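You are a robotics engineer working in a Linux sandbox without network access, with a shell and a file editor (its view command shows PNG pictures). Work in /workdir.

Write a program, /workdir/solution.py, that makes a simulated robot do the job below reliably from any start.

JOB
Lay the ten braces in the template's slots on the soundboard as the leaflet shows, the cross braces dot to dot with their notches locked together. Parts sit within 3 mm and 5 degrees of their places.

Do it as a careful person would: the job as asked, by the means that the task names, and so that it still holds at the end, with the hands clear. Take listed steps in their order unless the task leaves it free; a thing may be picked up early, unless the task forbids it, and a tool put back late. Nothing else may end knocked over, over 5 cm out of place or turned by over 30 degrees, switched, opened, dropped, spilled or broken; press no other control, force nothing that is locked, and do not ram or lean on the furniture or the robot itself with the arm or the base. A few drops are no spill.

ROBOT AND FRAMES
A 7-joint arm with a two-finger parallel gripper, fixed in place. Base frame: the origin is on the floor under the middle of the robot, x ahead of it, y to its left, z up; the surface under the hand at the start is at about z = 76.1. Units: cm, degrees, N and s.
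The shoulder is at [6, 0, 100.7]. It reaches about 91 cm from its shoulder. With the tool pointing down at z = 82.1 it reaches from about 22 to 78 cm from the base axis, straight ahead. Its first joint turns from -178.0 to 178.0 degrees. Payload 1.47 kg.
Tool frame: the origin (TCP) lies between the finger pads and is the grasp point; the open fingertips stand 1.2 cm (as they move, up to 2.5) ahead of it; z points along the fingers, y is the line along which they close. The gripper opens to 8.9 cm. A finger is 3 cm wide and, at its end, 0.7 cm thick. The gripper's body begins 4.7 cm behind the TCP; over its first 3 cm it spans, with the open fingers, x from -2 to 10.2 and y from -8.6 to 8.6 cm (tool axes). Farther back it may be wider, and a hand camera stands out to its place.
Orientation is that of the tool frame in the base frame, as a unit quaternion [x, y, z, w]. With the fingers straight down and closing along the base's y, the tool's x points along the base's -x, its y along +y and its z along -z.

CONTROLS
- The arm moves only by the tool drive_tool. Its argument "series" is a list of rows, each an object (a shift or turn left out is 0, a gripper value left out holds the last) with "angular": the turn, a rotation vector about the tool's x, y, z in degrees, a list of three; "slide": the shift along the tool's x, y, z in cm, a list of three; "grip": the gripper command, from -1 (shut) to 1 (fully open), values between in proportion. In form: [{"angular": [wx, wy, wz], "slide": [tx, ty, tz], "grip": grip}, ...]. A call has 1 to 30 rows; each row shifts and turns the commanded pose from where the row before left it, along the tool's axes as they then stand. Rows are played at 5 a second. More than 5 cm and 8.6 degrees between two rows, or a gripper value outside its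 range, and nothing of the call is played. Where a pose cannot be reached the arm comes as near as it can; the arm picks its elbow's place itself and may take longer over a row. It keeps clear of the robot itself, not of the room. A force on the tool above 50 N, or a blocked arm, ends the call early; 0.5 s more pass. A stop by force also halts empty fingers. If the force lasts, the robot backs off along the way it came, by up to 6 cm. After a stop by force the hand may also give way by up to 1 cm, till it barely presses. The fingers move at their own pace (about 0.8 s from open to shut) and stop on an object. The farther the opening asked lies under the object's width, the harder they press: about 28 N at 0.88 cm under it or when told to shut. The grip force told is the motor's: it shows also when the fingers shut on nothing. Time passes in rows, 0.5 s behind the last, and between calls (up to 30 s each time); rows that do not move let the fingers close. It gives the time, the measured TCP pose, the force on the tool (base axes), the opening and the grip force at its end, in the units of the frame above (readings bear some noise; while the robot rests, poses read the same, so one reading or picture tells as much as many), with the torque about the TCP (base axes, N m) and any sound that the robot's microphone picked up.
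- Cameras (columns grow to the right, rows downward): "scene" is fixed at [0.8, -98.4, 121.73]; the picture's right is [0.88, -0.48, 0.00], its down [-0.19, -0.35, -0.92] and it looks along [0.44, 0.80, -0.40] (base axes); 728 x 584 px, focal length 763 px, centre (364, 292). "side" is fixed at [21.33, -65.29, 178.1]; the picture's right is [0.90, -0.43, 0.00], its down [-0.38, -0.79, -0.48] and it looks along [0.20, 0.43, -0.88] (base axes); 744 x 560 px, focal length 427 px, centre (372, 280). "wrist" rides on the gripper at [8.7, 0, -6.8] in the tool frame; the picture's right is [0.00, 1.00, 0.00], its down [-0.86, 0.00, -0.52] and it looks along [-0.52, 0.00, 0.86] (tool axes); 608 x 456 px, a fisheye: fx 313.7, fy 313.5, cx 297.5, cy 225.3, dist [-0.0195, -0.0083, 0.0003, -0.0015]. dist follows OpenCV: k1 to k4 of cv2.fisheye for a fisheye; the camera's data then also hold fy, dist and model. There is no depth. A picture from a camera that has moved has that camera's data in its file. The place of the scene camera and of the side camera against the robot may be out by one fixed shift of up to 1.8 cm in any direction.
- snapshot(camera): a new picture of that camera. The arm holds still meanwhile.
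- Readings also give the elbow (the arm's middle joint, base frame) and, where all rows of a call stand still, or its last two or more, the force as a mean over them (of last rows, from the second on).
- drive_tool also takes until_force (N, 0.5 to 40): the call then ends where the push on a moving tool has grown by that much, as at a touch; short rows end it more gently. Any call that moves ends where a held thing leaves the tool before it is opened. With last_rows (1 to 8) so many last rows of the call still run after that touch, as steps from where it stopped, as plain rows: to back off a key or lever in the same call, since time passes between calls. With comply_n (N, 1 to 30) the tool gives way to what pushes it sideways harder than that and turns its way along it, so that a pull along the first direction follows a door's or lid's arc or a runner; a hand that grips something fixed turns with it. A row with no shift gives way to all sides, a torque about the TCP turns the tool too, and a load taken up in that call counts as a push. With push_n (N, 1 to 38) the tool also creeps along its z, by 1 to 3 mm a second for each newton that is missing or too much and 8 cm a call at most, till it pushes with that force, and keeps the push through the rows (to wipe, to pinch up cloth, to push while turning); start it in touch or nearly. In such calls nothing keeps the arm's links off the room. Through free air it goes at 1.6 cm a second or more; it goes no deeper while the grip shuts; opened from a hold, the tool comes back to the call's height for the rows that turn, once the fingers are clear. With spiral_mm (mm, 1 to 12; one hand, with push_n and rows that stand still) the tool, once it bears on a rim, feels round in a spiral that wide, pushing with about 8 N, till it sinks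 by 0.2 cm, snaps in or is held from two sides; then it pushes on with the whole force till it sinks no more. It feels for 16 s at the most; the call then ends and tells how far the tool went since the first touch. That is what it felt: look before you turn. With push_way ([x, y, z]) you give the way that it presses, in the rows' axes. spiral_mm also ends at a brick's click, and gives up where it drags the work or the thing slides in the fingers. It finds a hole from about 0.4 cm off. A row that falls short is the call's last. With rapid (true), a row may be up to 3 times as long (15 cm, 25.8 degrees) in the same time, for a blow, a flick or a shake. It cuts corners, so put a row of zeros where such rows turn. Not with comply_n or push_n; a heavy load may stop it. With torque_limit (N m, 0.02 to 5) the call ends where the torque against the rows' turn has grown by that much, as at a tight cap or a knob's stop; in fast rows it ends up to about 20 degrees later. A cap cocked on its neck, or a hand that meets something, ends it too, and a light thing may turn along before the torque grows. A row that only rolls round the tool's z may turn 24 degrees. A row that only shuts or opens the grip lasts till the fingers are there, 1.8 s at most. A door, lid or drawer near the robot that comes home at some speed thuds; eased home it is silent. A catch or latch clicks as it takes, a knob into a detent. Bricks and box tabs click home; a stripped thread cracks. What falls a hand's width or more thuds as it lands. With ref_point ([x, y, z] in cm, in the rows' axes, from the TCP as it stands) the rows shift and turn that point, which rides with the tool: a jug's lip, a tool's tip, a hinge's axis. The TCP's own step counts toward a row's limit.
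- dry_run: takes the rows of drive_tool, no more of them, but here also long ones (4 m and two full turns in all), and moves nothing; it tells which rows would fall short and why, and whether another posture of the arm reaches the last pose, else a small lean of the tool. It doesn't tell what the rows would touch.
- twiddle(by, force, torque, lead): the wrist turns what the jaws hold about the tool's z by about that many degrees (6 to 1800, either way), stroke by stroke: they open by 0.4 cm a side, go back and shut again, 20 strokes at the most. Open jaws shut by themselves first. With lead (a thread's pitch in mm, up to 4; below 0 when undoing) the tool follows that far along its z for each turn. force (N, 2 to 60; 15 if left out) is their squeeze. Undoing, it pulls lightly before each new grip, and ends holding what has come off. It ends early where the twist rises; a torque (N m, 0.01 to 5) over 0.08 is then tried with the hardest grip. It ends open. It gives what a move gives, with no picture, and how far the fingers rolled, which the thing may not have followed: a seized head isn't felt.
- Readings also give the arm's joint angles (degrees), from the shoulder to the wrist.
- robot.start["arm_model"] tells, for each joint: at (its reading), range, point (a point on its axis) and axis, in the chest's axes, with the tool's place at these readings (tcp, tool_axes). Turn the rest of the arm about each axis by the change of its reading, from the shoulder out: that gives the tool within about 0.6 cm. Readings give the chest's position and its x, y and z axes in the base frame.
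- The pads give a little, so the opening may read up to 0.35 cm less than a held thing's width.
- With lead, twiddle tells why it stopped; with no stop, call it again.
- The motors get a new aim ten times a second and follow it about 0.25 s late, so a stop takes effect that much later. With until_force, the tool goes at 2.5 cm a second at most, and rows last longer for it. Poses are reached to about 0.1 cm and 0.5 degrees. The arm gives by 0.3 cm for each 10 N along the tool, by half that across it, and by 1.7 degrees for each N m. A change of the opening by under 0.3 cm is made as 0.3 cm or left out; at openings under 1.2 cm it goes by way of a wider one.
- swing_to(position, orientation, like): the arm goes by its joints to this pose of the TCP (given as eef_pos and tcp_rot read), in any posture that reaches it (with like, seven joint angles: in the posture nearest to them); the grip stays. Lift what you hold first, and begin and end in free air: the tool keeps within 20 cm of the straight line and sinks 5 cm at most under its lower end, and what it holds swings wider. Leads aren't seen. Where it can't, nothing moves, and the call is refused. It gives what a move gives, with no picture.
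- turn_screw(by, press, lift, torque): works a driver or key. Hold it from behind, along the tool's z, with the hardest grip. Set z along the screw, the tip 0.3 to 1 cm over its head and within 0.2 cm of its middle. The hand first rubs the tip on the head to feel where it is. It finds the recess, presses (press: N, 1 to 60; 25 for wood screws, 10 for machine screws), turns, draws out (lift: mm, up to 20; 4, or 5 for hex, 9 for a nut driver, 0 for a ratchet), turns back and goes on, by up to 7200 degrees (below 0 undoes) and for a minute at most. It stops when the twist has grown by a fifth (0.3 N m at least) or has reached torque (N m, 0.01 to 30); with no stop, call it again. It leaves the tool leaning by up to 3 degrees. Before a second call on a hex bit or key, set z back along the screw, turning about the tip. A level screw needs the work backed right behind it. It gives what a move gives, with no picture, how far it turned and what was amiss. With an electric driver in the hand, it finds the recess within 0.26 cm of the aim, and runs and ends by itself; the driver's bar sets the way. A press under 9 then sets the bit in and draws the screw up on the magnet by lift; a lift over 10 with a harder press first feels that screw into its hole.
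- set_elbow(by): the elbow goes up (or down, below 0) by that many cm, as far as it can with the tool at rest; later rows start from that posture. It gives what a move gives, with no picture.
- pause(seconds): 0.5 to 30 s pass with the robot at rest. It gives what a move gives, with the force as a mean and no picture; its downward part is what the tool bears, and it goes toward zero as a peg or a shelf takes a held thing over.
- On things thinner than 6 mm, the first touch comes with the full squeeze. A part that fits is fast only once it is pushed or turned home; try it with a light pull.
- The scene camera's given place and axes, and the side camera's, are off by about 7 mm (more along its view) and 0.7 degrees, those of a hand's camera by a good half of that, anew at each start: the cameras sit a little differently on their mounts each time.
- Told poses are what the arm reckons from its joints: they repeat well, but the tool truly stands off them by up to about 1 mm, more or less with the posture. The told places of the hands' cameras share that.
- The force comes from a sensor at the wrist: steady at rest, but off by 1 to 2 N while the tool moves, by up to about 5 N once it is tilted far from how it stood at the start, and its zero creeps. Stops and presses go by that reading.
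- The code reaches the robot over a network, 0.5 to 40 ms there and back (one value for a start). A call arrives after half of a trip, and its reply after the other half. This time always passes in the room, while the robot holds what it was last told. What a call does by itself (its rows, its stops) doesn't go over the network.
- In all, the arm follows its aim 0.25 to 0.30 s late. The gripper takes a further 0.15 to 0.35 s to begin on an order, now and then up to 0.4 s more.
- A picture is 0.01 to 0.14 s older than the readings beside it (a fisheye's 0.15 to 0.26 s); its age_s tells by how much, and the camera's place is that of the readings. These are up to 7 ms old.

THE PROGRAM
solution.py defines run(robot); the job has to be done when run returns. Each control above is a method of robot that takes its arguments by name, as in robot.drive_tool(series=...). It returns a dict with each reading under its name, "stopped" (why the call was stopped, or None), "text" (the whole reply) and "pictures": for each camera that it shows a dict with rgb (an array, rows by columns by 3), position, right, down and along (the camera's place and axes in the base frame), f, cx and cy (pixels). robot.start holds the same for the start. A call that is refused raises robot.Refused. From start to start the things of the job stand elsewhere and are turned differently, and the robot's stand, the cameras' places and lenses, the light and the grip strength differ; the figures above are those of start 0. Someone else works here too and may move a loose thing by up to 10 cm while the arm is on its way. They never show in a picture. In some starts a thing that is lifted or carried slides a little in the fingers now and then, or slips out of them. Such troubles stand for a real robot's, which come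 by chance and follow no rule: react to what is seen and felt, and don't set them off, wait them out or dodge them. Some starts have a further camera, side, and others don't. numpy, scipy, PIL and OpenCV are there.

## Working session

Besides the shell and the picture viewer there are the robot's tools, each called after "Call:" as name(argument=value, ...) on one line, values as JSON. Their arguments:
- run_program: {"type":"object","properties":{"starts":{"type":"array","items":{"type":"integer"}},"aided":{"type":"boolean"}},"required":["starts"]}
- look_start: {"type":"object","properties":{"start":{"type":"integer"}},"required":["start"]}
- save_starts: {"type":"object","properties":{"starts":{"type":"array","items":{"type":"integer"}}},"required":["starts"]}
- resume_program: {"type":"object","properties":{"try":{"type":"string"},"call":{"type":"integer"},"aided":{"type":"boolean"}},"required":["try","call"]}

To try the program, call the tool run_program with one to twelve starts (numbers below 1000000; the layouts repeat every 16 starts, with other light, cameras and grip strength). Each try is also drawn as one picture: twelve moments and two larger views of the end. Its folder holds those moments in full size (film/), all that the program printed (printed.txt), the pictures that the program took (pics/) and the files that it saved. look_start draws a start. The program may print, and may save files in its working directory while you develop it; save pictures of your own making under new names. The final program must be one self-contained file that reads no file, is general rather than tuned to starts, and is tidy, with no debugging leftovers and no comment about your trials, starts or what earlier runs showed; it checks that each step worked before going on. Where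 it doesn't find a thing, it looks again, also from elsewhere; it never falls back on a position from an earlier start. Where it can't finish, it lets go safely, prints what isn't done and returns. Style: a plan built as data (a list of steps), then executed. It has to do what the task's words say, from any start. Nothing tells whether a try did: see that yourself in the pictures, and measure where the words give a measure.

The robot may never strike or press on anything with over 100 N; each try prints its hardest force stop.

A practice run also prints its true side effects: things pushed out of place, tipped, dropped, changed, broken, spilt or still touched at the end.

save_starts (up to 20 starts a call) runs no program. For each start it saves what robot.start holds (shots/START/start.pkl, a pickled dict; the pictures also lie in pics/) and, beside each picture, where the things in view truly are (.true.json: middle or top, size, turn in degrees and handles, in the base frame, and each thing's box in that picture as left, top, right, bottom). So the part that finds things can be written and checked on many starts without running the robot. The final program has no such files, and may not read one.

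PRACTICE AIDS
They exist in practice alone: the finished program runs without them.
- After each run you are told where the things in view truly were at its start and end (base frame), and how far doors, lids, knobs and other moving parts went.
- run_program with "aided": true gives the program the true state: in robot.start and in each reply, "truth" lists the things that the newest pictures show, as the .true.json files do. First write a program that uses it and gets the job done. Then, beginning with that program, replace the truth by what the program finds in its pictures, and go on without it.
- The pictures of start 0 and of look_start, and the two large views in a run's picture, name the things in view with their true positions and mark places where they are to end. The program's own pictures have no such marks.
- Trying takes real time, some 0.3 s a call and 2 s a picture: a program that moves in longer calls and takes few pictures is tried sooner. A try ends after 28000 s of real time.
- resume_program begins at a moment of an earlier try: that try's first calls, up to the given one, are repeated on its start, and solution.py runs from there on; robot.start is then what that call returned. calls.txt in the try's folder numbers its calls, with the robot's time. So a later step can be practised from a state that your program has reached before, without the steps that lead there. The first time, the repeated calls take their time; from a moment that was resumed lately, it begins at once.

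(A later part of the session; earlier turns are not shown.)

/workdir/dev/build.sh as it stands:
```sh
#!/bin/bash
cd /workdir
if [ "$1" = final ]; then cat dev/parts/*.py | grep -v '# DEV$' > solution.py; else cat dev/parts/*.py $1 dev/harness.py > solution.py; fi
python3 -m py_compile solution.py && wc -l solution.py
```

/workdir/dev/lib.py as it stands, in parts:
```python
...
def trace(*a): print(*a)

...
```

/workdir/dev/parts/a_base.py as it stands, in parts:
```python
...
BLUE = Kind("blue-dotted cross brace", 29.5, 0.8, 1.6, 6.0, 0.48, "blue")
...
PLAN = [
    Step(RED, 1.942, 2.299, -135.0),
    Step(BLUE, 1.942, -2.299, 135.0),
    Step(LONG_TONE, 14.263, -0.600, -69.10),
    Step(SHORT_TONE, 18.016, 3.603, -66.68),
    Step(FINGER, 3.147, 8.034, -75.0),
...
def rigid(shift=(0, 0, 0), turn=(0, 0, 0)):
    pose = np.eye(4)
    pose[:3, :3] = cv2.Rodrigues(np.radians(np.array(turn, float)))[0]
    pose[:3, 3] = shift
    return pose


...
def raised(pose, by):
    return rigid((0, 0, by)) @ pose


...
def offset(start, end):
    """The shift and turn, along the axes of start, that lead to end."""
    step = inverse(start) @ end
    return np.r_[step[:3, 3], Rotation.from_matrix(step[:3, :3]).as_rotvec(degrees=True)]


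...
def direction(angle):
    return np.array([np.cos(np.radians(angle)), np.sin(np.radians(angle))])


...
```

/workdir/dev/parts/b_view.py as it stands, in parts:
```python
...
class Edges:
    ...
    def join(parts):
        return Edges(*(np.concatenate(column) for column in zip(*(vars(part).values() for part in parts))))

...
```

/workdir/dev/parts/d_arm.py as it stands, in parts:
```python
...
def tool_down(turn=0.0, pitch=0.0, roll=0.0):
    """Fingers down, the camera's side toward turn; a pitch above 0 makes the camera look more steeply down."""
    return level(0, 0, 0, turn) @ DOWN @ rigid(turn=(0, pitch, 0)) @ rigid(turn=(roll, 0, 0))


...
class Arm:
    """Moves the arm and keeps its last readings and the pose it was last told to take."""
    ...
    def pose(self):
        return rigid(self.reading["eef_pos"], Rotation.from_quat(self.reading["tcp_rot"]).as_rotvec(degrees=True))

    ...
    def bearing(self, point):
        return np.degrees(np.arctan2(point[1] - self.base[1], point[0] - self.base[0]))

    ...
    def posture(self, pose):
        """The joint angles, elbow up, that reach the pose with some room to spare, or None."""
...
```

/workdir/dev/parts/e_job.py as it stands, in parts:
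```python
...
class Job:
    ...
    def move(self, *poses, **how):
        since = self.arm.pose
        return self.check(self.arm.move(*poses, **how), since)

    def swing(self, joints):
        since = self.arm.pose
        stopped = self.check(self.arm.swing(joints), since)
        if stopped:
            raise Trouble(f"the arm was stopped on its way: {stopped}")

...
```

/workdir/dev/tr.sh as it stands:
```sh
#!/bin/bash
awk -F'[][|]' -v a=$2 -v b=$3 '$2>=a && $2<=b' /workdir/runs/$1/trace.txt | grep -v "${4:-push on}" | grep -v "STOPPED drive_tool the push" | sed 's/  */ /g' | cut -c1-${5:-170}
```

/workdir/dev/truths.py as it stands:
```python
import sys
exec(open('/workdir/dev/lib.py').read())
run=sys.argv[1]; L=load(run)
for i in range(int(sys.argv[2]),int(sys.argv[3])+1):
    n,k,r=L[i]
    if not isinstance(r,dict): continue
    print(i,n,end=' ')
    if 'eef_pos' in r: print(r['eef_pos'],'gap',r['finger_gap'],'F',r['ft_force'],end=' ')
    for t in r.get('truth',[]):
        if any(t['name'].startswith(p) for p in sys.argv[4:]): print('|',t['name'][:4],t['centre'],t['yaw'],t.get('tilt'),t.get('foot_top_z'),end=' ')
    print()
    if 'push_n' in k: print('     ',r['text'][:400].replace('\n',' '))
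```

```bash
cd /workdir; for a in "039_start48 62 73" "039_start51 76 86" "039_start56 100 108" "037_start54 62 69"; do echo == $a; python3 dev/truths.py $a red blue | cut -c1-220; done; dev/tr.sh 039_start48 55 73; dev/tr.sh 039_start51 76 86; dev/tr.sh 039_start56 100 108;  dev/tr.sh 037_start54 55 70
```

```text
== 039_start48 62 73
62 drive_tool [43.75, -4.17, 81.15] gap 0.79 F [0.0, 0.2, -0.2] | red- [39.2, -4.2, 76.9] -45.0 0 [76.1, 77.7] | blue [43.7, -4.2, 78.9] -135.0 0 [78.0, 79.8] 
63 snapshot | red- [39.2, -4.2, 76.9] -45.0 0 [76.1, 77.7] | blue [43.7, -4.2, 78.9] -135.0 0 [78.0, 79.8] 
64 drive_tool [43.73, -4.26, 81.16] gap 0.79 F [-0.4, -0.1, -0.1] | red- [39.2, -4.2, 76.9] -45.0 0 [76.1, 77.7] | blue [43.7, -4.3, 78.9] -135.0 0 [78.0, 79.8] 
65 drive_tool [43.72, -4.27, 79.88] gap 0.79 F [0.6, -0.1, -0.3] | red- [39.2, -4.2, 76.9] -45.0 0 [76.1, 77.7] | blue [43.7, -4.3, 77.6] -135.0 0 [76.8, 78.5] 
66 drive_tool [43.71, -4.27, 80.16] gap 0.79 F [0.0, -0.1, -0.5] | red- [39.2, -4.2, 76.9] -45.0 0 [76.1, 77.7] | blue [43.7, -4.3, 77.9] -135.0 0 [77.1, 78.8] 
67 drive_tool [43.77, -4.27, 79.78] gap 0.79 F [0.1, 0.3, -0.2] | red- [39.2, -4.3, 76.9] -45.0 0 [76.1, 77.7] | blue [43.7, -4.3, 77.5] -135.0 0 [76.7, 78.4] 
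68 drive_tool [43.66, -4.23, 80.11] gap 0.79 F [0.2, 0.2, -0.1] | red- [39.1, -4.2, 76.9] -45.0 0 [76.1, 77.7] | blue [43.6, -4.3, 77.9] -135.0 0 [77.0, 78.7] 
69 drive_tool [43.66, -4.23, 79.77] gap 0.79 F [0.3, 0.1, -0.3] | red- [39.0, -4.4, 76.9] -45.0 41 [76.0, 77.7] | blue [43.6, -4.3, 77.5] -135.0 0 [76.7, 78.4] 
70 drive_tool [43.73, -4.29, 80.09] gap 0.79 F [-1.1, 1.1, -0.3] | red- [39.0, -4.4, 76.9] -45.0 42 [76.0, 77.7] | blue [43.7, -4.3, 77.9] -135.0 0 [77.0, 78.7] 
71 drive_tool [43.85, -4.28, 79.69] gap 0.79 F [0.1, 0.2, 0.5] | red- [39.0, -4.5, 77.0] -45.0 38 [76.1, 77.8] | blue [43.8, -4.3, 77.4] -135.0 0 [76.6, 78.3] 
72 drive_tool [43.74, -4.27, 80.01] gap 0.79 F [0.1, 0.4, -0.1] | red- [39.0, -4.4, 76.9] -45.0 60 [76.1, 77.6] | blue [43.7, -4.3, 77.8] -135.0 0 [76.9, 78.6] 
73 drive_tool [43.81, -4.24, 79.9] gap 0.79 F [0.2, 0.5, 0.9] | red- [39.0, -4.4, 76.9] -45.0 57 [76.1, 77.7] | blue [43.8, -4.3, 77.7] -135.0 0 [76.8, 78.5] 
== 039_start51 76 86
76 drive_tool [48.84, 5.87, 79.25] gap 0.8 F [1.2, -0.4, 0.6] | red- [44.2, 5.9, 76.9] -45.0 0 [76.1, 77.7] | blue [48.8, 5.9, 76.9] -135.0 0 [76.1, 77.7] 
77 drive_tool [48.77, 5.84, 81.15] gap 0.8 F [0.5, 0.1, -0.3] | red- [44.2, 5.9, 76.9] -45.0 0 [76.1, 77.7] | blue [48.7, 5.9, 78.8] -135.0 0 [78.0, 79.6] 
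78 drive_tool [48.81, 5.53, 81.15] gap 0.8 F [0.3, 0.5, 0.0] | red- [44.2, 5.9, 76.9] -45.0 0 [76.1, 77.7] | blue [48.8, 5.5, 78.8] -135.0 0 [78.0, 79.6] 
79 drive_tool [48.87, 5.57, 80.83] gap 0.8 F [0.4, 0.7, 0.4] | red- [44.2, 5.9, 76.9] -45.0 0 [76.1, 77.7] | blue [48.8, 5.6, 78.5] -135.0 0 [77.7, 79.3] 
80 drive_tool [48.77, 5.54, 81.12] gap 0.8 F [0.5, 0.4, -0.3] | red- [44.1, 5.9, 76.9] -45.0 0 [76.1, 77.7] | blue [48.7, 5.6, 78.8] -135.0 0 [78.0, 79.6] 
81 drive_tool [48.79, 5.59, 80.83] gap 0.8 F [0.2, 0.3, 0.3] | red- [44.1, 5.9, 76.9] -45.0 0 [76.1, 77.7] | blue [48.8, 5.6, 78.5] -135.0 0 [77.7, 79.3] 
82 drive_tool [48.8, 5.58, 81.14] gap 0.8 F [0.5, 0.4, 0.2] | red- [44.1, 5.9, 76.9] -45.0 0 [76.1, 77.7] | blue [48.8, 5.6, 78.8] -135.0 0 [78.0, 79.6] 
83 drive_tool [48.84, 5.6, 79.89] gap 0.8 F [0.9, 0.5, -0.1] | red- [44.2, 5.7, 76.9] -45.0 8 [76.1, 77.8] | blue [48.8, 5.6, 77.5] -135.0 0 [76.7, 78.3] 
84 drive_tool [48.76, 5.49, 80.17] gap 0.8 F [-1.6, 1.1, -0.2] | red- [44.1, 5.5, 76.9] -45.0 37 [76.0, 77.8] | blue [48.8, 5.5, 77.8] -135.0 0 [77.0, 78.6] 
85 drive_tool [48.8, 5.52, 79.94] gap 0.8 F [-0.5, 1.3, 0.0] | red- [44.1, 5.5, 76.9] -45.0 39 [76.0, 77.8] | blue [48.8, 5.6, 77.5] -135.0 0 [76.7, 78.4] 
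86 drive_tool [48.87, 5.6, 80.18] gap 0.8 F [-2.0, 1.4, -0.2] | red- [44.1, 5.5, 76.9] -45.0 40 [76.0, 77.8] | blue [48.8, 5.6, 77.8] -135.0 0 [77.0, 78.6] 
== 039_start56 100 108
100 drive_tool [43.67, -9.55, 81.23] gap 0.8 F [0.2, 0.3, -0.3] | red- [39.2, -9.3, 76.9] -45.0 0 [76.1, 77.7] | blue [43.7, -9.5, 78.6] -135.0 3 [77.1, 80.1] 
101 drive_tool [43.74, -9.23, 81.2] gap 0.8 F [0.2, 0.3, -0.3] | red- [39.2, -9.3, 76.9] -45.0 0 [76.1, 77.7] | blue [43.8, -9.2, 78.6] -135.0 3 [77.1, 80.1] 
102 drive_tool [43.82, -9.22, 80.11] gap 0.8 F [0.5, 0.7, 0.2] | red- [39.2, -9.2, 76.9] -45.0 0 [76.1, 77.7] | blue [43.8, -9.2, 77.5] -135.0 2 [76.1, 78.9] 
103 drive_tool [43.7, -9.35, 80.36] gap 0.8 F [0.2, 0.4, -0.2] | red- [39.2, -9.2, 76.9] -45.0 0 [76.1, 77.7] | blue [43.7, -9.3, 77.7] -135.0 2 [76.3, 79.1] 
104 drive_tool [43.71, -9.28, 79.84] gap 0.8 F [0.6, 1.3, 0.0] | red- [39.1, -9.2, 76.9] -45.0 1 [76.1, 77.7] | blue [43.7, -9.3, 77.2] -135.0 1 [76.1, 78.3] 
105 drive_tool [43.62, -9.31, 80.23] gap 0.8 F [0.5, 0.1, -0.3] | red- [39.1, -9.2, 76.9] -45.0 0 [76.1, 77.7] | blue [43.6, -9.3, 77.6] -135.0 2 [76.3, 78.9] 
106 drive_tool [43.68, -9.26, 80.08] gap 0.8 F [0.7, 0.9, -0.1] | red- [39.1, -9.2, 76.9] -45.0 6 [76.1, 77.7] | blue [43.7, -9.2, 77.5] -135.0 2 [76.2, 78.8] 
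107 drive_tool [43.77, -9.37, 80.39] gap 0.8 F [-0.3, 0.5, -0.1] | red- [39.1, -9.4, 76.9] -45.0 59 [76.1, 77.6] | blue [43.8, -9.4, 77.8] -135.0 2 [76.5, 79.1] 
108 drive_tool [43.83, -9.28, 80.18] gap 0.8 F [0.4, 1.3, 0.5] | red- [39.1, -9.5, 76.9] -45.0 57 [76.1, 77.7] | blue [43.9, -9.3, 77.5] -135.0 2 [76.2, 78.9] 
== 037_start54 62 69
62 snapshot | red- [37.8, 38.9, 76.9] 0.0 0 [76.1, 77.7] | blue [43.3, 42.1, 79.5] -90.0 1 [78.6, 80.4] 
63 drive_tool [41.08, 42.03, 82.09] gap 0.8 F [0.2, 0.1, 0.1] | red- [37.8, 38.9, 76.9] 0.0 0 [76.1, 77.7] | blue [41.1, 42.0, 79.5] -90.0 1 [78.5, 80.4] 
64 drive_tool [41.06, 42.12, 81.08] gap 0.8 F [0.2, -0.1, 0.5] | red- [37.8, 38.9, 76.9] 0.0 0 [76.1, 77.7] | blue [41.0, 42.1, 78.5] -90.0 1 [77.5, 79.4] 
65 snapshot | red- [37.8, 38.9, 76.9] 0.0 0 [76.1, 77.7] | blue [41.0, 42.1, 78.5] -90.0 1 [77.5, 79.4] 
66 drive_tool [41.09, 42.04, 80.23] gap 0.8 F [0.4, 0.0, 0.7] | red- [37.8, 38.9, 76.9] 0.0 1 [76.1, 77.7] | blue [41.1, 42.0, 77.6] -90.0 1 [76.7, 78.6] 
67 drive_tool [40.94, 42.25, 79.96] gap 0.8 F [0.7, 0.2, 1.3] | red- [37.7, 39.2, 76.9] 0.0 40 [76.0, 77.8] | blue [41.0, 42.2, 77.3] -90.0 1 [76.3, 78.4] 
      time_s: 117.7 eef_pos: [40.94, 42.25, 79.96] tcp_rot: [-0.706, 0.708, -0.004, 0.004] ft_force: [0.7, 0.2, 1.3] mean force: [0.55, 0.62, 4.8] wrist_torque: [0.05, 0.03, 0.02] finger_gap: 0.8 finger_force: 27.6 joint
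68 swing_to [40.96, 42.26, 79.96] gap 0.8 F [1.2, -0.1, 0.8] | red- [37.7, 39.2, 76.9] 0.0 40 [76.0, 77.8] | blue [41.0, 42.2, 77.3] -90.0 1 [76.2, 78.4] 
69 drive_tool [41.08, 42.28, 79.88] gap 0.92 F [2.7, 2.6, 5.8] | red- [37.8, 39.2, 76.9] 0.0 41 [76.0, 77.8] | blue [41.1, 42.2, 77.3] -89.0 2 [76.1, 78.5] 
      time_s: 135.7 eef_pos: [41.08, 42.28, 79.88] tcp_rot: [0.724, -0.689, -0.004, 0.0] ft_force: [2.7, 2.6, 5.8] mean force: [0.25, -0.69, 4.86] wrist_torque: [0.16, -0.04, -0.86] finger_gap: 0.92 finger_force: 27.7 jo
[60|17] board seen [ 0.08 0.097 0.032 -0.034 -0.058 -0.057] 342 0.87
[63|18] same [-0. 0.007 0. -0. -0. 0.001] {dot:1.00 side:0.98}
[63|18] board seen [ 0.081 0.096 0.032 -0.003 -0.059 -0.017] 585 0.87
[63|18] hover error [ 0.015 -0.029 1.968 0.097 -0.174 -0.097]
[65|18] DOWN blue-dotted cross brace 0 [ 0.109 -0.083 0.742 0.062 -0.15 -0.069] [0.6, -0.1, -0.3]
[67|18] hop [0. 0.] [-0.028 0.02 ] 0.64
[69|18] hop [ 0. -0.1] [ 0.022 -0.086] 0.63
[71|18] hop [0. 0.1] [-0.077 0.083] 0.55
[73|18] hop [-0.1 0. ] [-0.077 0.027] 0.76
[76|19] DOWN blue-dotted cross brace 0 [-0.092 -0.181 -0.017 0.044 0.106 0.152] [1.2, -0.4, 0.6]
[76|19] RESULT [-0.09 -0.13] -0.02 1 {'red': (0, [76.1, 77.7]), 'blu': (0, [76.1, 77.7])}
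[79|19] DOWN blue-dotted cross brace 0 [0.099 0.052 1.563 0.044 0.106 0.152] [0.4, 0.7, 0.4]
[81|19] hop [0. 0.] [ 0.014 -0.055] 1.56
[83|19] hop [ 0. -0.1] [-0.026 -0.027] 0.62
[85|19] hop [0. 0.1] [0.059 0.001] 0.67
[102|22] DOWN blue-dotted cross brace 0 [-0.126 -0.027 0.862 0.026 0.361 -0.191] [0.5, 0.7, 0.2]
[104|22] hop [0. 0.] [ 0.004 -0.035] 0.59
[106|22] hop [ 0. -0.1] [ 0.048 -0.086] 0.83
[108|22] hop [0. 0.1] [-0.038 0.032] 0.93
[55|15] closed None 0.8 [-0.007 0.004 -0.029 0. 0. 0.017] [0.5, -0.3, 0.5]
[56|16] held [-0.031 -0.047 0. -0. -0. -0.029] {dot:1.00 side:1.00}
[62|17] board seen [ 0.013 0.035 -0.015 0.003 -0.007 0.005] 384 0.91
[65|18] same [ 0.001 -0. -0.001 0. 0. -0. ] {dot:0.75 side:0.97}
[65|18] board seen [0.017 0.067 0.007 0.049 0.012 0.018] 699 0.9
[65|18] hover error [ 0.001 0.026 1.882 0.059 0.076 -0.068]
[66|18] DOWN blue-dotted cross brace 0 [ 0.102 -0.026 1.042 -0. 0.162 -0.01 ] [0.4, 0.0, 0.7]
[67|18] STOPPED drive_tool stopped in row 2: it sank and bears again, or is held from two sides; the commanded pose is now the measured one
[68|18] spiral [-0.095 -0.151 0.772 0.081 -0.243 -0.172] [1.2, -0.1, 0.8]
[70|18] spiral [-0.149 -0.084 0.683 -0.324 -0. -0.01 ] [-0.2, 0.6, 0.8]
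```

```bash
cd /workdir; ls runs | cut -c1-3 | uniq -c | tr '\n' ' '; echo; for d in runs/0{2[5-9],3[0-7]}_start*; do awk -v d=$(basename $d) '/hover error/{h=$0} /DOWN blue/{ sub(/.*hover error/,"",h); s=$0; sub(/.*brace 0/,"",s); print d, h, s}' $d/trace.txt 2>/dev/null | sed 's/  */ /g' | awk '{print}' | python3 -c "
import sys,re
for l in sys.stdin:
    a=re.findall(r'\[([^\]]*)\]',l)
    h=[float(x) for x in a[0].split()]; d=[float(x) for x in a[1].split()]
    print(l.split()[0],'hover %.2f %.2f  down %.2f %.2f h %.2f'%(h[0],h[1],d[0],d[1],d[2]))
"; done
```

```text
      1 002       1 003       1 004       1 005       1 006       1 007       1 008       1 009       1 010       1 011       1 012       1 013       6 014       8 015       1 016       8 017       1 018       1 019       1 020       1 021       2 022       2 023       8 024       1 025       1 026      12 027       8 028       1 029       1 030       4 031       6 032       6 033       3 034       4 035       4 036      12 037       6 038       4 039 
027_start16 hover 0.02 0.06  down -0.00 -0.00 h 0.44
027_start19 hover 0.03 0.01  down -0.04 0.02 h -0.02
027_start20 hover -0.01 -0.02  down 0.05 0.01 h -0.03
027_start23 hover -0.05 -0.04  down 0.03 -0.06 h 0.25
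027_start24 hover -0.02 0.03  down -0.05 -0.03 h -0.03
027_start25 hover -0.01 0.03  down -0.04 -0.02 h -0.02
027_start26 hover 0.02 -0.01  down -0.01 -0.09 h 0.16
027_start27 hover 0.01 0.01  down -0.07 -0.05 h 0.61
027_start28 hover -0.01 -0.01  down -0.05 -0.10 h 0.00
027_start29 hover -0.03 0.01  down 0.03 -0.07 h -0.02
027_start30 hover -0.03 -0.01  down -0.03 -0.07 h -0.01
027_start31 hover 0.05 -0.02  down 0.00 -0.03 h -0.03
028_start32 hover 0.06 0.02  down -0.01 -0.05 h 0.63
028_start34 hover -0.00 0.02  down -0.00 -0.01 h 0.02
028_start36 hover -0.03 0.02  down 0.00 -0.06 h -0.04
028_start37 hover 0.03 0.05  down 0.09 -0.06 h 0.60
028_start38 hover -0.03 -0.01  down 0.01 -0.10 h -0.01
028_start41 hover -0.06 -0.00  down -0.02 -0.08 h -0.03
028_start46 hover 0.01 -0.04  down -0.02 -0.05 h 0.02
032_start33 hover 0.05 0.01  down 0.00 -0.01 h 0.21
032_start38 hover -0.02 0.04  down 0.00 -0.10 h -0.00
032_start41 hover 0.05 0.04  down 0.03 0.02 h 0.38
032_start47 hover -0.04 0.06  down 0.02 0.00 h 0.43
032_start47 hover 0.04 0.02  down 0.02 -0.07 h -0.01
033_start33 hover -0.01 0.04  down -0.01 -0.04 h -0.01
033_start37 hover 0.03 0.03  down 0.03 -0.04 h 0.63
033_start38 hover -0.03 -0.00  down -0.02 -0.06 h 0.05
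033_start41 hover -0.03 0.02  down 0.03 0.02 h 0.42
033_start44 hover -0.00 -0.05  down -0.03 -0.16 h 0.00
033_start47 hover -0.00 -0.01  down 0.03 -0.09 h 0.23
037_start48 hover -0.03 0.03  down -0.05 -0.04 h 0.63
037_start49 hover -0.06 0.01  down 0.00 -0.09 h 0.11
037_start50 hover -0.06 -0.02  down -0.06 -0.05 h -0.00
037_start51 hover 0.01 0.02  down 0.01 -0.04 h -0.01
037_start52 hover 0.02 -0.01  down 0.05 -0.09 h -0.01
037_start53 hover -0.02 0.03  down 0.01 -0.06 h 0.65
037_start54 hover 0.00 0.03  down 0.10 -0.03 h 1.04
037_start55 hover -0.02 -0.08  down -0.04 -0.07 h 0.38
037_start56 hover 0.05 -0.05  down 0.00 -0.07 h 0.23
037_start57 hover -0.03 0.06  down 0.12 -0.03 h 0.10
037_start58 hover -0.01 -0.04  down 0.03 -0.14 h -0.03
037_start59 hover 0.06 0.02  down -0.03 -0.04 h -0.02
```

```bash
cd /workdir; cat > dev/x_servo.py <<'E'

def run(robot):
    arm = Arm(robot)
    rng = np.random.default_rng(int(abs(robot.start["eef_pos"][0] * 100 + robot.start["eef_pos"][1] * 1e4)))
    b = arm.bearing(arm.pose[:3, 3])
    for trial in range(12):
        mode = trial % 3
        P = rigid((*(arm.base + rng.uniform(36, 50) * direction(b + rng.uniform(-8, 8))), 92)) @ tool_down(b + rng.uniform(-140, 140))
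        if mode == 0: P0 = P
        P = P0 @ rigid((*rng.uniform(-1, 1, 2), 0))
        arm.swing(arm.posture(raised(P, 1) @ rigid((0, 2.2, 0))))
        arm.move(raised(P, 1))
        arm.move(P, step=0.5, force=5)
        goal = arm.pose @ rigid((*rng.normal(0, 0.02, 2), 0))
        out = []
        def err(): return offset(goal, arm.pose)[:2]
        out.append(err())
        if mode == 0:
            arm.move(raised(arm.aim, -1.3), step=0.1, force=3); out.append(err())
        elif mode == 1:
            for k in range(4):
                arm.move(raised(arm.aim, -0.32), step=0.1, force=3); out.append(err())
        else:
            for k in range(4):
                arm.move(raised(arm.aim @ rigid((*(-0.8 * err()), 0)), -0.32), step=0.1, force=3); out.append(err())
        trace("mode", mode, " ".join(str(e.round(2)) for e in out), offset(goal, arm.pose)[2:].round(2))
E
dev/build.sh dev/x_servo.py
```

```text
1841 solution.py
```

Call:
run_program(starts=[48,51,54], aided=true)

```text
start 48: the program ran to its end; ended at 126 s after 72 calls; force stops 0; side effects: none; picture: runs/040_start48/film.png
truly, at the start (base frame, cm): red-dotted cross brace middle [46.1, 29.1, 74.8], turned -7.0 degrees; blue-dotted cross brace middle [37.8, 22.1, 74.8], turned 10.0 degrees; long tone bar middle [45.5, 45.5, 74.7], turned 54.0 degrees; short tone bar middle [57.5, -46.6, 74.7], turned -170.0 degrees; wide transverse brace middle [35.1, -35.6, 74.8], turned -7.0 degrees; narrow transverse brace middle [70.9, -33.5, 74.7], turned 26.0 degrees; finger brace middle [40.3, -56.9, 74.7], turned 50.0 degrees; finger brace middle [25.9, -41.3, 74.7], turned 145.0 degrees; finger brace middle [39.9, -50.9, 74.7], turned 95.0 degrees; finger brace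 middle [30.3, -30.3, 74.7], turned -36.0 degrees
truly, at the end (base frame, cm): red-dotted cross brace middle [46.1, 29.1, 74.8], turned -7.0 degrees; blue-dotted cross brace middle [37.8, 22.1, 74.8], turned 10.0 degrees; long tone bar middle [45.5, 45.5, 74.7], turned 54.0 degrees; short tone bar middle [57.5, -46.6, 74.7], turned -170.0 degrees; wide transverse brace middle [35.1, -35.6, 74.8], turned -7.0 degrees; narrow transverse brace middle [70.9, -33.5, 74.7], turned 26.0 degrees; finger brace middle [40.3, -56.9, 74.7], turned 50.0 degrees; finger brace middle [25.9, -41.3, 74.7], turned 145.0 degrees; finger brace middle [39.9, -50.9, 74.7], turned 95.0 degrees; finger brace middle [30.3, -30.3, 74.7], turned -36.0 degrees; leaflet middle [75.8, 1.8, 87.3], turned -77.0 degrees

start 51: the program ran to its end; ended at 120 s after 72 calls; force stops 0; side effects: none; picture: runs/040_start51/film.png
truly, at the start (base frame, cm): red-dotted cross brace middle [49.1, 32.2, 74.8], turned -1.0 degrees; blue-dotted cross brace middle [53.4, 39.3, 74.8], turned 6.0 degrees; long tone bar middle [64.5, 52.6, 74.7], turned 96.0 degrees; short tone bar middle [44.4, -29.8, 74.7], turned -164.0 degrees; wide transverse brace middle [66.7, -29.5, 74.8], turned -147.0 degrees; narrow transverse brace middle [48.6, -39.9, 74.7], turned -7.0 degrees; finger brace middle [29.8, -3.0, 74.7], turned -31.0 degrees; finger brace middle [32.4, -21.3, 74.7], turned 107.0 degrees; finger brace middle [68.3, -42.4, 74.7], turned 124.0 degrees; finger brace middle [30.3, -43.4, 74.7], turned 87.0 degrees
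truly, at the end (base frame, cm): red-dotted cross brace middle [49.1, 32.2, 74.8], turned -1.0 degrees; blue-dotted cross brace middle [53.4, 39.3, 74.8], turned 6.0 degrees; long tone bar middle [64.5, 52.6, 74.7], turned 96.0 degrees; short tone bar middle [44.4, -29.8, 74.7], turned -164.0 degrees; wide transverse brace middle [66.7, -29.5, 74.8], turned -147.0 degrees; narrow transverse brace middle [48.6, -39.9, 74.7], turned -7.0 degrees; finger brace middle [29.8, -3.0, 74.7], turned -31.0 degrees; finger brace middle [32.4, -21.3, 74.7], turned 107.0 degrees; finger brace middle [68.3, -42.4, 74.7], turned 124.0 degrees; finger brace middle [30.3, -43.4, 74.7], turned 87.0 degrees

start 54: the program ran to its end; ended at 125 s after 72 calls; force stops 0; side effects: none; picture: runs/040_start54/film.png
truly, at the start (base frame, cm): red-dotted cross brace middle [21.6, 62.7, 74.8], turned 40.0 degrees; blue-dotted cross brace middle [16.6, 67.0, 74.8], turned -133.0 degrees; long tone bar middle [4.9, 73.1, 74.7], turned -72.0 degrees; short tone bar middle [76.1, -2.0, 74.7], turned -159.0 degrees; wide transverse brace middle [78.0, 32.3, 74.8], turned -128.0 degrees; narrow transverse brace middle [69.9, 14.5, 74.7], turned 41.0 degrees; finger brace middle [31.0, 24.3, 74.7], turned -72.0 degrees; finger brace middle [56.5, 16.4, 74.7], turned -153.0 degrees; finger brace middle [53.3, 2.8, 74.7], turned -59.0 degrees; finger brace middle [67.0, 29.5, 74.7], turned -123.0 degrees
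truly, at the end (base frame, cm): red-dotted cross brace middle [21.6, 62.7, 74.8], turned 40.0 degrees; blue-dotted cross brace middle [16.6, 67.0, 74.8], turned -133.0 degrees; long tone bar middle [4.9, 73.1, 74.7], turned -72.0 degrees; short tone bar middle [76.1, -2.0, 74.7], turned -159.0 degrees; wide transverse brace middle [78.0, 32.3, 74.8], turned -128.0 degrees; narrow transverse brace middle [69.9, 14.5, 74.7], turned 41.0 degrees; finger brace middle [31.0, 24.3, 74.7], turned -72.0 degrees; finger brace middle [56.5, 16.4, 74.7], turned -153.0 degrees; finger brace middle [53.3, 2.8, 74.7], turned -59.0 degrees; finger brace middle [67.0, 29.5, 74.7], turned -123.0 degrees
```

```bash
cd /workdir; for s in 48 51 54; do grep mode runs/040_start$s/trace.txt | sed 's/  */ /g'; echo; done
```

```text
[4|0] mode 0 [-0.01 -0.03] [-0. -0.09] [1.24 0.06 0.1 0. ]
[11|0] mode 1 [-0.02 -0. ] [ 0.03 -0.04] [ 0.02 -0.07] [ 0.02 -0.07] [ 0.01 -0.07] [ 1.2 -0. -0. 0. ]
[18|0] mode 2 [0.02 0.02] [0. 0.] [ 0.06 -0.04] [-0.01 0.03] [0. 0.05] [ 1.26 -0. -0. 0. ]
[22|0] mode 0 [-0.01 -0.03] [-0.02 -0. ] [ 1.25 -0. 0. -0. ]
[29|0] mode 1 [-0.02 0.01] [-0.01 -0.03] [-0.02 -0.01] [-0.03 0. ] [-0.05 -0. ] [ 1.25 -0. 0. -0. ]
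[36|0] mode 2 [-0.02 -0. ] [-0.02 -0. ] [ 0.01 -0.02] [ 0.04 -0.02] [ 0.02 -0.01] [ 1.27 -0. 0. -0. ]
[40|0] mode 0 [ 0.01 -0.03] [ 0.01 -0.03] [ 1.31 -0. 0. -0. ]
[47|0] mode 1 [-0.02 0.01] [-0.03 0. ] [-0.01 -0. ] [-0.01 0.03] [-0.01 0.03] [ 1.26 -0. 0. -0. ]
[54|0] mode 2 [0.03 0.01] [0.01 0.01] [-0.02 0.03] [-0.04 -0.03] [0. 0.06] [ 1.26 -0. 0. -0. ]
[58|0] mode 0 [0.03 0.01] [ 0.05 -0.04] [ 1.27 -0. 0. -0. ]
[65|0] mode 1 [-0.02 0.01] [-0.03 -0.02] [-0. -0.01] [-0.01 -0.06] [ 0.01 -0.05] [ 1.25 -0. 0. -0. ]
[72|0] mode 2 [ 0.02 -0.02] [0.09 0. ] [-0.06 0. ] [-0.04 -0.01] [0.06 0.05] [ 1.28 -0. 0. -0. ]

[4|0] mode 0 [ 0.02 -0.02] [ 0.02 -0. ] [ 1.34 0. -0. 0. ]
[11|0] mode 1 [ 0.02 -0.01] [ 0.04 -0.01] [ 0.05 -0.09] [ 0.07 -0.07] [ 0.06 -0.03] [ 1.27 0. -0. 0. ]
[18|0] mode 2 [-0.02 -0.03] [ 0. -0.01] [ 0.01 -0.02] [-0.05 -0.02] [-0.05 0.03] [ 1.18 0. -0. 0. ]
[22|0] mode 0 [ 0. -0.02] [ 0.04 -0.02] [1.28 0. 0. 0. ]
[29|0] mode 1 [-0.02 0.01] [-0.02 0.01] [ 0. -0.01] [-0.03 0.05] [-0.02 0.04] [ 1.2 -0.03 0.11 0. ]
[36|0] mode 2 [-0. -0.] [ 0.04 -0.01] [ 0.03 -0.01] [-0.04 0.01] [-0.01 0. ] [1.32 0. 0. 0. ]
[40|0] mode 0 [-0.01 -0.02] [-0.03 -0.01] [ 1.31 0. -0. 0. ]
[47|0] mode 1 [0. 0.03] [-0.02 0.04] [-0.02 -0.01] [-0.01 0.01] [-0.04 0.02] [ 1.31 0. -0. 0. ]
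[54|0] mode 2 [-0.02 -0.02] [-0.02 0.03] [ 0.03 -0.09] [-0.02 0.03] [-0.05 -0.05] [ 1.25 0. -0. 0. ]
[58|0] mode 0 [ 0.02 -0.02] [-0.04 0. ] [ 1.34 0. -0. 0. ]
[65|0] mode 1 [0.01 0.01] [-0.01 0.04] [0.01 0.04] [-0.02 -0.06] [-0.04 -0.04] [ 1.28 0. -0. 0. ]
[72|0] mode 2 [-0.04 -0.01] [ 0.05 -0.03] [-0.05 0.07] [ 0.08 -0.01] [-0.04 0. ] [ 1.33 0. -0. 0. ]

[4|0] mode 0 [ 0. -0.] [ 0.03 -0.02] [ 1.3 -0. 0. -0. ]
[11|0] mode 1 [0. 0.01] [-0. -0.02] [0.02 0.01] [ 0.02 -0.01] [-0. -0.01] [ 1.28 -0. 0. -0. ]
[18|0] mode 2 [ 0. -0.01] [-0.03 -0. ] [0.08 0.02] [-0.09 -0.03] [-0.03 0.08] [ 1.26 -0. 0. -0. ]
[22|0] mode 0 [-0.01 0. ] [0.04 0.01] [ 1.35 -0. -0. 0. ]
[29|0] mode 1 [-0.02 0.02] [0.02 0.03] [0.03 0.04] [0.03 0.02] [-0.04 0.09] [ 1.25 -0. -0. 0. ]
[36|0] mode 2 [0.02 0.02] [-0.02 0.08] [-0.03 -0.03] [0.04 0.02] [0.07 0.03] [ 1.29 -0. 0. 0. ]
[40|0] mode 0 [-0.04 -0.01] [-0.02 -0.07] [1.25 0. 0. 0. ]
[47|0] mode 1 [-0. -0.02] [-0.07 -0.02] [-0.07 -0.06] [-0.04 -0. ] [-0.05 -0.04] [1.25 0. 0. 0. ]
[54|0] mode 2 [ 0.02 -0. ] [ 0.04 -0.03] [-0.05 -0.01] [0. 0.04] [-0.01 0.02] [1.21 0. 0. 0. ]
[58|0] mode 0 [-0.02 0.02] [0. 0.04] [ 1.31 -0. 0. 0. ]
[65|0] mode 1 [-0.01 0. ] [ 0.01 -0. ] [-0.03 0.06] [-0.01 0.04] [-0.03 0. ] [ 1.28 -0. 0. 0. ]
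[72|0] mode 2 [-0. 0.01] [-0.01 0.1 ] [-0.01 -0.04] [-0.03 -0. ] [-0.02 -0.02] [ 1.24 -0. 0. 0. ]
```

```bash
cd /workdir; cat > dev/x_region.py <<'E'

_put_in = Job.put_in
def x_put_in(self, seat, board, hover):
    if self.held is not BLUE: return _put_in(self, seat, board, hover)
    rng = np.random.default_rng(int(abs(self.robot.start["eef_pos"][0] * 100 + self.robot.start["eef_pos"][1] * 1e4)))
    def off(): return offset(board @ seat, self.arm.pose @ self.in_hand)
    def T(): return {t['name'][:3]: (t['tilt'], t['foot_top_z']) for t in self.arm.reading['truth'] if 'cross' in t['name']}
    base = rigid((board @ seat)[:3, :3] @ (-off()[:3])) @ self.arm.aim
    for k in range(30):
        e = rng.uniform(-1, 1, 2) * (0.07 + 0.003 * k)
        def at(h): return rigid((board @ seat)[:3, :3] @ np.r_[e, h]) @ base
        self.move(raised(self.arm.aim, 1.0 - off()[2]), at(1.0), step=0.5)
        before = T()
        o1 = off()
        st = self.move(at(0.42), step=0.06, force=3)
        t = T()
        trace("RESULT", *e.round(3), *o1[:3].round(3), *off()[:3].round(3), int(bool(st)), self.arm.reading["ft_force"][2], before['red'][0], t['red'][0], t['blu'][0], t['blu'][1][0])
        if t['red'][0] > 20 or t['blu'][0] > 2: break
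    raise SystemExit
Job.put_in = x_put_in
del PLAN[2:]
E
dev/build.sh dev/x_region.py
```

```text
1836 solution.py
```

Call:
run_program(starts=[48,49,50,51,52,53,55,57,58,59], aided=true)

```text
start 48: the program ran to its end; ended at 222 s after 136 calls; force stops 0; side effects: br blue is still touched; picture: runs/041_start48/film.png
truly, at the start (base frame, cm): red-dotted cross brace middle [46.1, 29.1, 74.8], turned -7.0 degrees; blue-dotted cross brace middle [37.8, 22.1, 74.8], turned 10.0 degrees; long tone bar middle [45.5, 45.5, 74.7], turned 54.0 degrees; short tone bar middle [57.5, -46.6, 74.7], turned -170.0 degrees; wide transverse brace middle [35.1, -35.6, 74.8], turned -7.0 degrees; narrow transverse brace middle [70.9, -33.5, 74.7], turned 26.0 degrees; finger brace middle [40.3, -56.9, 74.7], turned 50.0 degrees; finger brace middle [25.9, -41.3, 74.7], turned 145.0 degrees; finger brace middle [39.9, -50.9, 74.7], turned 95.0 degrees; finger brace middle [30.3, -30.3, 74.7], turned -36.0 degrees
truly, at the end (base frame, cm): red-dotted cross brace middle [39.2, -4.3, 76.9], turned -45.0 degrees; blue-dotted cross brace middle [43.9, -4.1, 77.7], turned -135.0 degrees; long tone bar middle [45.5, 45.5, 74.7], turned 54.0 degrees; short tone bar middle [57.5, -46.6, 74.7], turned -170.0 degrees; wide transverse brace middle [35.1, -35.6, 74.8], turned -7.0 degrees; narrow transverse brace middle [70.9, -33.5, 74.7], turned 26.0 degrees; finger brace middle [40.3, -56.9, 74.7], turned 50.0 degrees; finger brace middle [25.9, -41.3, 74.7], turned 145.0 degrees; finger brace middle [39.9, -50.9, 74.7], turned 95.0 degrees; finger brace middle [30.3, -30.3, 74.7], turned -36.0 degrees; leaflet middle [75.8, 1.8, 87.3],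 turned -77.0 degrees

start 49: the program ran to its end; ended at 222 s after 129 calls; force stops 0; side effects: br blue is still touched; picture: runs/041_start49/film.png
truly, at the start (base frame, cm): red-dotted cross brace middle [12.0, 51.3, 74.8], turned 40.0 degrees; blue-dotted cross brace middle [17.6, 64.5, 74.8], turned 48.0 degrees; long tone bar middle [6.1, 71.6, 74.7], turned -51.0 degrees; short tone bar middle [74.6, 0.1, 74.7], turned -159.0 degrees; wide transverse brace middle [67.6, 23.9, 74.8], turned 54.0 degrees; narrow transverse brace middle [53.2, 0.0, 74.7], turned -13.0 degrees; finger brace middle [78.7, 22.2, 74.7], turned 8.0 degrees; finger brace middle [28.8, 21.5, 74.7], turned 31.0 degrees; finger brace middle [50.8, 10.7, 74.7], turned -155.0 degrees; finger brace middle [34.0, 14.6, 74.7], turned -51.0 degrees
truly, at the end (base frame, cm): red-dotted cross brace middle [34.2, 35.6, 76.9], turned 0.0 degrees; blue-dotted cross brace middle [37.4, 38.8, 77.7], turned -90.0 degrees; long tone bar middle [6.1, 71.6, 74.7], turned -51.0 degrees; short tone bar middle [74.6, 0.1, 74.7], turned -159.0 degrees; wide transverse brace middle [67.6, 23.9, 74.8], turned 54.0 degrees; narrow transverse brace middle [53.2, 0.0, 74.7], turned -13.0 degrees; finger brace middle [78.7, 22.2, 74.7], turned 8.0 degrees; finger brace middle [28.8, 21.5, 74.7], turned 31.0 degrees; finger brace middle [50.8, 10.7, 74.7], turned -155.0 degrees; finger brace middle [34.0, 14.6, 74.7], turned -51.0 degrees; leaflet middle [60.1, 61.1, 87.3], turned -30.0 degrees

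start 50: the program ran to its end; ended at 261 s after 140 calls; force stops 0; side effects: br blue is still touched; picture: runs/041_start50/film.png
truly, at the start (base frame, cm): red-dotted cross brace middle [50.6, 24.1, 74.8], turned -171.0 degrees; blue-dotted cross brace middle [52.1, 17.7, 74.8], turned -175.0 degrees; long tone bar middle [52.2, 38.8, 74.7], turned 135.0 degrees; short tone bar middle [34.0, -53.6, 74.7], turned 50.0 degrees; wide transverse brace middle [60.4, -40.0, 74.8], turned 157.0 degrees; narrow transverse brace middle [30.4, -41.5, 74.7], turned 154.0 degrees; finger brace middle [46.9, -37.1, 74.7], turned 56.0 degrees; finger brace middle [44.9, -46.4, 74.7], turned -56.0 degrees; finger brace middle [46.4, -62.6, 74.7], turned 165.0 degrees; finger brace middle [52.5, -55.2, 74.7], turned -3.0 degrees; leaflet middle [75.3, -8.7, 87.3], turned -90.0 degrees
truly, at the end (base frame, cm): red-dotted cross brace middle [39.2, -9.2, 76.9], turned -45.0 degrees; blue-dotted cross brace middle [43.8, -9.1, 77.4], turned -135.0 degrees; long tone bar middle [52.2, 38.8, 74.7], turned 135.0 degrees; short tone bar middle [34.0, -53.6, 74.7], turned 50.0 degrees; wide transverse brace middle [60.4, -40.0, 74.8], turned 157.0 degrees; narrow transverse brace middle [30.4, -41.5, 74.7], turned 154.0 degrees; finger brace middle [46.9, -37.1, 74.7], turned 56.0 degrees; finger brace middle [44.9, -46.4, 74.7], turned -56.0 degrees; finger brace middle [46.4, -62.6, 74.7], turned 165.0 degrees; finger brace middle [52.5, -55.2, 74.7], turned -3.0 degrees; leaflet middle [75.3, -8.7, 87.3], turned -90.0 degrees

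start 51: the program ran to its end; ended at 231 s after 125 calls; force stops 0; side effects: br blue is still touched; picture: runs/041_start51/film.png
truly, at the start (base frame, cm): red-dotted cross brace middle [49.1, 32.2, 74.8], turned -1.0 degrees; blue-dotted cross brace middle [53.4, 39.3, 74.8], turned 6.0 degrees; long tone bar middle [64.5, 52.6, 74.7], turned 96.0 degrees; short tone bar middle [44.4, -29.8, 74.7], turned -164.0 degrees; wide transverse brace middle [66.7, -29.5, 74.8], turned -147.0 degrees; narrow transverse brace middle [48.6, -39.9, 74.7], turned -7.0 degrees; finger brace middle [29.8, -3.0, 74.7], turned -31.0 degrees; finger brace middle [32.4, -21.3, 74.7], turned 107.0 degrees; finger brace middle [68.3, -42.4, 74.7], turned 124.0 degrees; finger brace middle [30.3, -43.4, 74.7], turned 87.0 degrees
truly, at the end (base frame, cm): red-dotted cross brace middle [44.2, 5.9, 76.9], turned -45.0 degrees; blue-dotted cross brace middle [48.8, 5.9, 77.6], turned -135.0 degrees; long tone bar middle [64.5, 52.6, 74.7], turned 96.0 degrees; short tone bar middle [44.4, -29.8, 74.7], turned -164.0 degrees; wide transverse brace middle [66.7, -29.5, 74.8], turned -147.0 degrees; narrow transverse brace middle [48.6, -39.9, 74.7], turned -7.0 degrees; finger brace middle [29.8, -3.0, 74.7], turned -31.0 degrees; finger brace middle [32.4, -21.3, 74.7], turned 107.0 degrees; finger brace middle [68.3, -42.4, 74.7], turned 124.0 degrees; finger brace middle [30.3, -43.4, 74.7], turned 87.0 degrees; leaflet middle [80.3, 1.4, 87.3], turned -79.0 degrees

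start 52: the program ran to its end; ended at 128 s after 82 calls; force stops 0; side effects: br blue is still touched; picture: runs/041_start52/film.png
truly, at the start (base frame, cm): red-dotted cross brace middle [24.0, 50.3, 74.8], turned 45.0 degrees; blue-dotted cross brace middle [19.1, 51.8, 74.8], turned 45.0 degrees; long tone bar middle [19.3, 70.9, 74.7], turned -79.0 degrees; short tone bar middle [83.2, 13.4, 74.7], turned -153.0 degrees; wide transverse brace middle [65.4, 10.8, 74.8], turned 40.0 degrees; narrow transverse brace middle [59.8, -3.3, 74.7], turned -51.0 degrees; finger brace middle [36.0, 14.5, 74.7], turned -80.0 degrees; finger brace middle [56.9, -7.6, 74.7], turned 159.0 degrees; finger brace middle [41.6, 6.6, 74.7], turned 153.0 degrees; finger brace middle [82.6, 3.6, 74.7], turned -55.0 degrees; leaflet middle [66.9, 45.2, 87.3], turned -48.0 degrees
truly, at the end (base frame, cm): red-dotted cross brace middle [41.3, 28.0, 76.9], turned 0.0 degrees; blue-dotted cross brace middle [44.5, 31.5, 77.3], turned -90.0 degrees; long tone bar middle [19.3, 70.9, 74.7], turned -79.0 degrees; short tone bar middle [83.2, 13.4, 74.7], turned -153.0 degrees; wide transverse brace middle [65.4, 10.8, 74.8], turned 40.0 degrees; narrow transverse brace middle [59.8, -3.3, 74.7], turned -51.0 degrees; finger brace middle [36.0, 14.5, 74.7], turned -80.0 degrees; finger brace middle [56.9, -7.6, 74.7], turned 159.0 degrees; finger brace middle [41.6, 6.6, 74.7], turned 153.0 degrees; finger brace middle [82.6, 3.6, 74.7], turned -55.0 degrees; leaflet middle [66.9, 45.2, 87.3], turned -48.0 degrees

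start 53: the program ran to its end; ended at 151 s after 83 calls; force stops 0; side effects: br blue is still touched; picture: runs/041_start53/film.png
truly, at the start (base frame, cm): red-dotted cross brace middle [42.1, 18.2, 74.8], turned -172.0 degrees; blue-dotted cross brace middle [41.0, 24.1, 74.8], turned -3.0 degrees; long tone bar middle [54.3, 35.0, 74.7], turned -36.0 degrees; short tone bar middle [56.1, -57.4, 74.7], turned -120.0 degrees; wide transverse brace middle [49.5, -37.8, 74.8], turned 2.0 degrees; narrow transverse brace middle [66.9, -49.8, 74.7], turned 103.0 degrees; finger brace middle [37.6, -44.4, 74.7], turned -84.0 degrees; finger brace middle [28.2, -45.8, 74.7], turned -88.0 degrees; finger brace middle [41.4, -47.1, 74.7], turned 72.0 degrees; finger brace middle [25.2, -38.8, 74.7], turned 77.0 degrees; leaflet middle [76.8, -18.8, 87.3], turned -84.0 degrees
truly, at the end (base frame, cm): red-dotted cross brace middle [39.0, -9.4, 76.9], turned -45.0 degrees; blue-dotted cross brace middle [43.8, -9.2, 77.4], turned -135.0 degrees; long tone bar middle [54.3, 35.0, 74.7], turned -36.0 degrees; short tone bar middle [56.1, -57.4, 74.7], turned -120.0 degrees; wide transverse brace middle [49.5, -37.8, 74.8], turned 2.0 degrees; narrow transverse brace middle [66.9, -49.8, 74.7], turned 103.0 degrees; finger brace middle [37.6, -44.4, 74.7], turned -84.0 degrees; finger brace middle [28.2, -45.8, 74.7], turned -88.0 degrees; finger brace middle [41.4, -47.1, 74.7], turned 72.0 degrees; finger brace middle [25.2, -38.8, 74.7], turned 77.0 degrees; leaflet middle [76.8, -18.8, 87.3], turned -84.0 degrees

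start 55: the program ran to its end; ended at 225 s after 123 calls; force stops 0; side effects: br blue is still touched; picture: runs/041_start55/film.png
truly, at the start (base frame, cm): red-dotted cross brace middle [40.5, 35.0, 74.8], turned 0.0 degrees; blue-dotted cross brace middle [42.6, 31.8, 74.8], turned 178.0 degrees; long tone bar middle [40.9, 44.4, 74.7], turned 170.0 degrees; short tone bar middle [64.0, -36.8, 74.7], turned -128.0 degrees; wide transverse brace middle [37.9, -46.3, 74.8], turned -172.0 degrees; narrow transverse brace middle [38.1, -25.8, 74.7], turned -4.0 degrees; finger brace middle [29.1, -31.9, 74.7], turned -78.0 degrees; finger brace middle [50.2, -28.8, 74.7], turned -132.0 degrees; finger brace middle [47.1, -21.8, 74.7], turned 9.0 degrees; finger brace middle [26.8, -23.8, 74.7], turned 31.0 degrees; leaflet middle [71.1, 16.0, 87.3], turned -86.0 degrees
truly, at the end (base frame, cm): red-dotted cross brace middle [39.3, 5.7, 76.9], turned -45.0 degrees; blue-dotted cross brace middle [43.9, 5.7, 77.6], turned -135.0 degrees; long tone bar middle [40.9, 44.4, 74.7], turned 170.0 degrees; short tone bar middle [64.0, -36.8, 74.7], turned -128.0 degrees; wide transverse brace middle [37.9, -46.3, 74.8], turned -172.0 degrees; narrow transverse brace middle [38.1, -25.8, 74.7], turned -4.0 degrees; finger brace middle [29.1, -31.9, 74.7], turned -78.0 degrees; finger brace middle [50.2, -28.8, 74.7], turned -132.0 degrees; finger brace middle [47.1, -21.8, 74.7], turned 9.0 degrees; finger brace middle [26.8, -23.8, 74.7], turned 31.0 degrees; leaflet middle [71.1, 16.0, 87.3], turned -86.0 degrees

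start 57: the program ran to its end; ended at 126 s after 74 calls; force stops 0; side effects: br blue is still touched; picture: runs/041_start57/film.png
truly, at the start (base frame, cm): red-dotted cross brace middle [14.8, 59.3, 74.8], turned -134.0 degrees; blue-dotted cross brace middle [15.8, 68.1, 74.8], turned 40.0 degrees; long tone bar middle [4.6, 71.4, 74.7], turned -127.0 degrees; short tone bar middle [62.7, 2.1, 74.7], turned 41.0 degrees; wide transverse brace middle [62.0, 8.2, 74.8], turned 46.0 degrees; narrow transverse brace middle [71.1, 38.2, 74.7], turned 53.0 degrees; finger brace middle [61.3, 18.3, 74.7], turned -23.0 degrees; finger brace middle [32.9, 15.2, 74.7], turned 139.0 degrees; finger brace middle [53.7, 13.5, 74.7], turned 41.0 degrees; finger brace middle [72.8, 3.9, 74.7], turned 35.0 degrees
truly, at the end (base frame, cm): red-dotted cross brace middle [34.3, 35.2, 76.9], turned 0.0 degrees; blue-dotted cross brace middle [37.5, 38.5, 77.5], turned -90.0 degrees; long tone bar middle [4.6, 71.4, 74.7], turned -127.0 degrees; short tone bar middle [62.7, 2.1, 74.7], turned 41.0 degrees; wide transverse brace middle [62.0, 8.2, 74.8], turned 46.0 degrees; narrow transverse brace middle [71.1, 38.2, 74.7], turned 53.0 degrees; finger brace middle [61.3, 18.3, 74.7], turned -23.0 degrees; finger brace middle [32.9, 15.2, 74.7], turned 139.0 degrees; finger brace middle [53.7, 13.5, 74.7], turned 41.0 degrees; finger brace middle [72.8, 3.9, 74.7], turned 35.0 degrees; leaflet middle [56.1, 65.6, 87.3], turned -37.0 degrees

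start 58: the program ran to its end; ended at 222 s after 128 calls; force stops 0; side effects: br blue is still touched; picture: runs/041_start58/film.png
truly, at the start (base frame, cm): red-dotted cross brace middle [46.4, 16.8, 74.8], turned 7.0 degrees; blue-dotted cross brace middle [47.0, 24.1, 74.8], turned -6.0 degrees; long tone bar middle [67.7, 34.6, 74.7], turned 112.0 degrees; short tone bar middle [32.3, -43.0, 74.7], turned -63.0 degrees; wide transverse brace middle [63.0, -17.6, 74.8], turned 81.0 degrees; narrow transverse brace middle [42.6, -49.0, 74.7], turned 53.0 degrees; finger brace middle [47.9, -63.5, 74.7], turned 137.0 degrees; finger brace middle [60.3, -39.6, 74.7], turned 21.0 degrees; finger brace middle [30.1, -31.6, 74.7], turned -35.0 degrees; finger brace middle [64.9, -49.8, 74.7], turned -66.0 degrees
truly, at the end (base frame, cm): red-dotted cross brace middle [44.2, -9.3, 76.9], turned -45.0 degrees; blue-dotted cross brace middle [49.0, -9.4, 77.6], turned -135.0 degrees; long tone bar middle [67.7, 34.6, 74.7], turned 112.0 degrees; short tone bar middle [32.3, -43.0, 74.7], turned -63.0 degrees; wide transverse brace middle [63.0, -17.6, 74.8], turned 81.0 degrees; narrow transverse brace middle [42.6, -49.0, 74.7], turned 53.0 degrees; finger brace middle [47.9, -63.5, 74.7], turned 137.0 degrees; finger brace middle [60.3, -39.6, 74.7], turned 21.0 degrees; finger brace middle [30.1, -31.6, 74.7], turned -35.0 degrees; finger brace middle [64.9, -49.8, 74.7], turned -66.0 degrees; leaflet middle [79.7, -15.0, 87.3], turned -94.0 degrees

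start 59: the program ran to its end; ended at 167 s after 99 calls; force stops 0; side effects: br blue is still touched; picture: runs/041_start59/film.png
truly, at the start (base frame, cm): red-dotted cross brace middle [10.0, 64.5, 74.8], turned 63.0 degrees; blue-dotted cross brace middle [-0.5, 72.2, 74.8], turned 23.0 degrees; long tone bar middle [18.1, 59.9, 74.7], turned 46.0 degrees; short tone bar middle [55.8, 40.5, 74.7], turned 151.0 degrees; wide transverse brace middle [73.7, 30.7, 74.8], turned -116.0 degrees; narrow transverse brace middle [79.4, 5.5, 74.7], turned 38.0 degrees; finger brace middle [54.8, -4.2, 74.7], turned -95.0 degrees; finger brace middle [58.6, 18.1, 74.7], turned 77.0 degrees; finger brace middle [64.9, -3.7, 74.7], turned 118.0 degrees; finger brace middle [52.5, 11.4, 74.7], turned -9.0 degrees
truly, at the end (base frame, cm): red-dotted cross brace middle [34.2, 35.1, 76.9], turned 0.0 degrees; blue-dotted cross brace middle [37.5, 38.8, 77.5], turned -90.0 degrees; long tone bar middle [18.1, 59.9, 74.7], turned 46.0 degrees; short tone bar middle [55.8, 40.5, 74.7], turned 151.0 degrees; wide transverse brace middle [73.7, 30.7, 74.8], turned -116.0 degrees; narrow transverse brace middle [79.4, 5.5, 74.7], turned 38.0 degrees; finger brace middle [54.8, -4.2, 74.7], turned -95.0 degrees; finger brace middle [58.6, 18.1, 74.7], turned 77.0 degrees; finger brace middle [64.9, -3.7, 74.7], turned 118.0 degrees; finger brace middle [52.5, 11.4, 74.7], turned -9.0 degrees; leaflet middle [59.9, 62.7, 87.3], turned -58.0 degrees
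```

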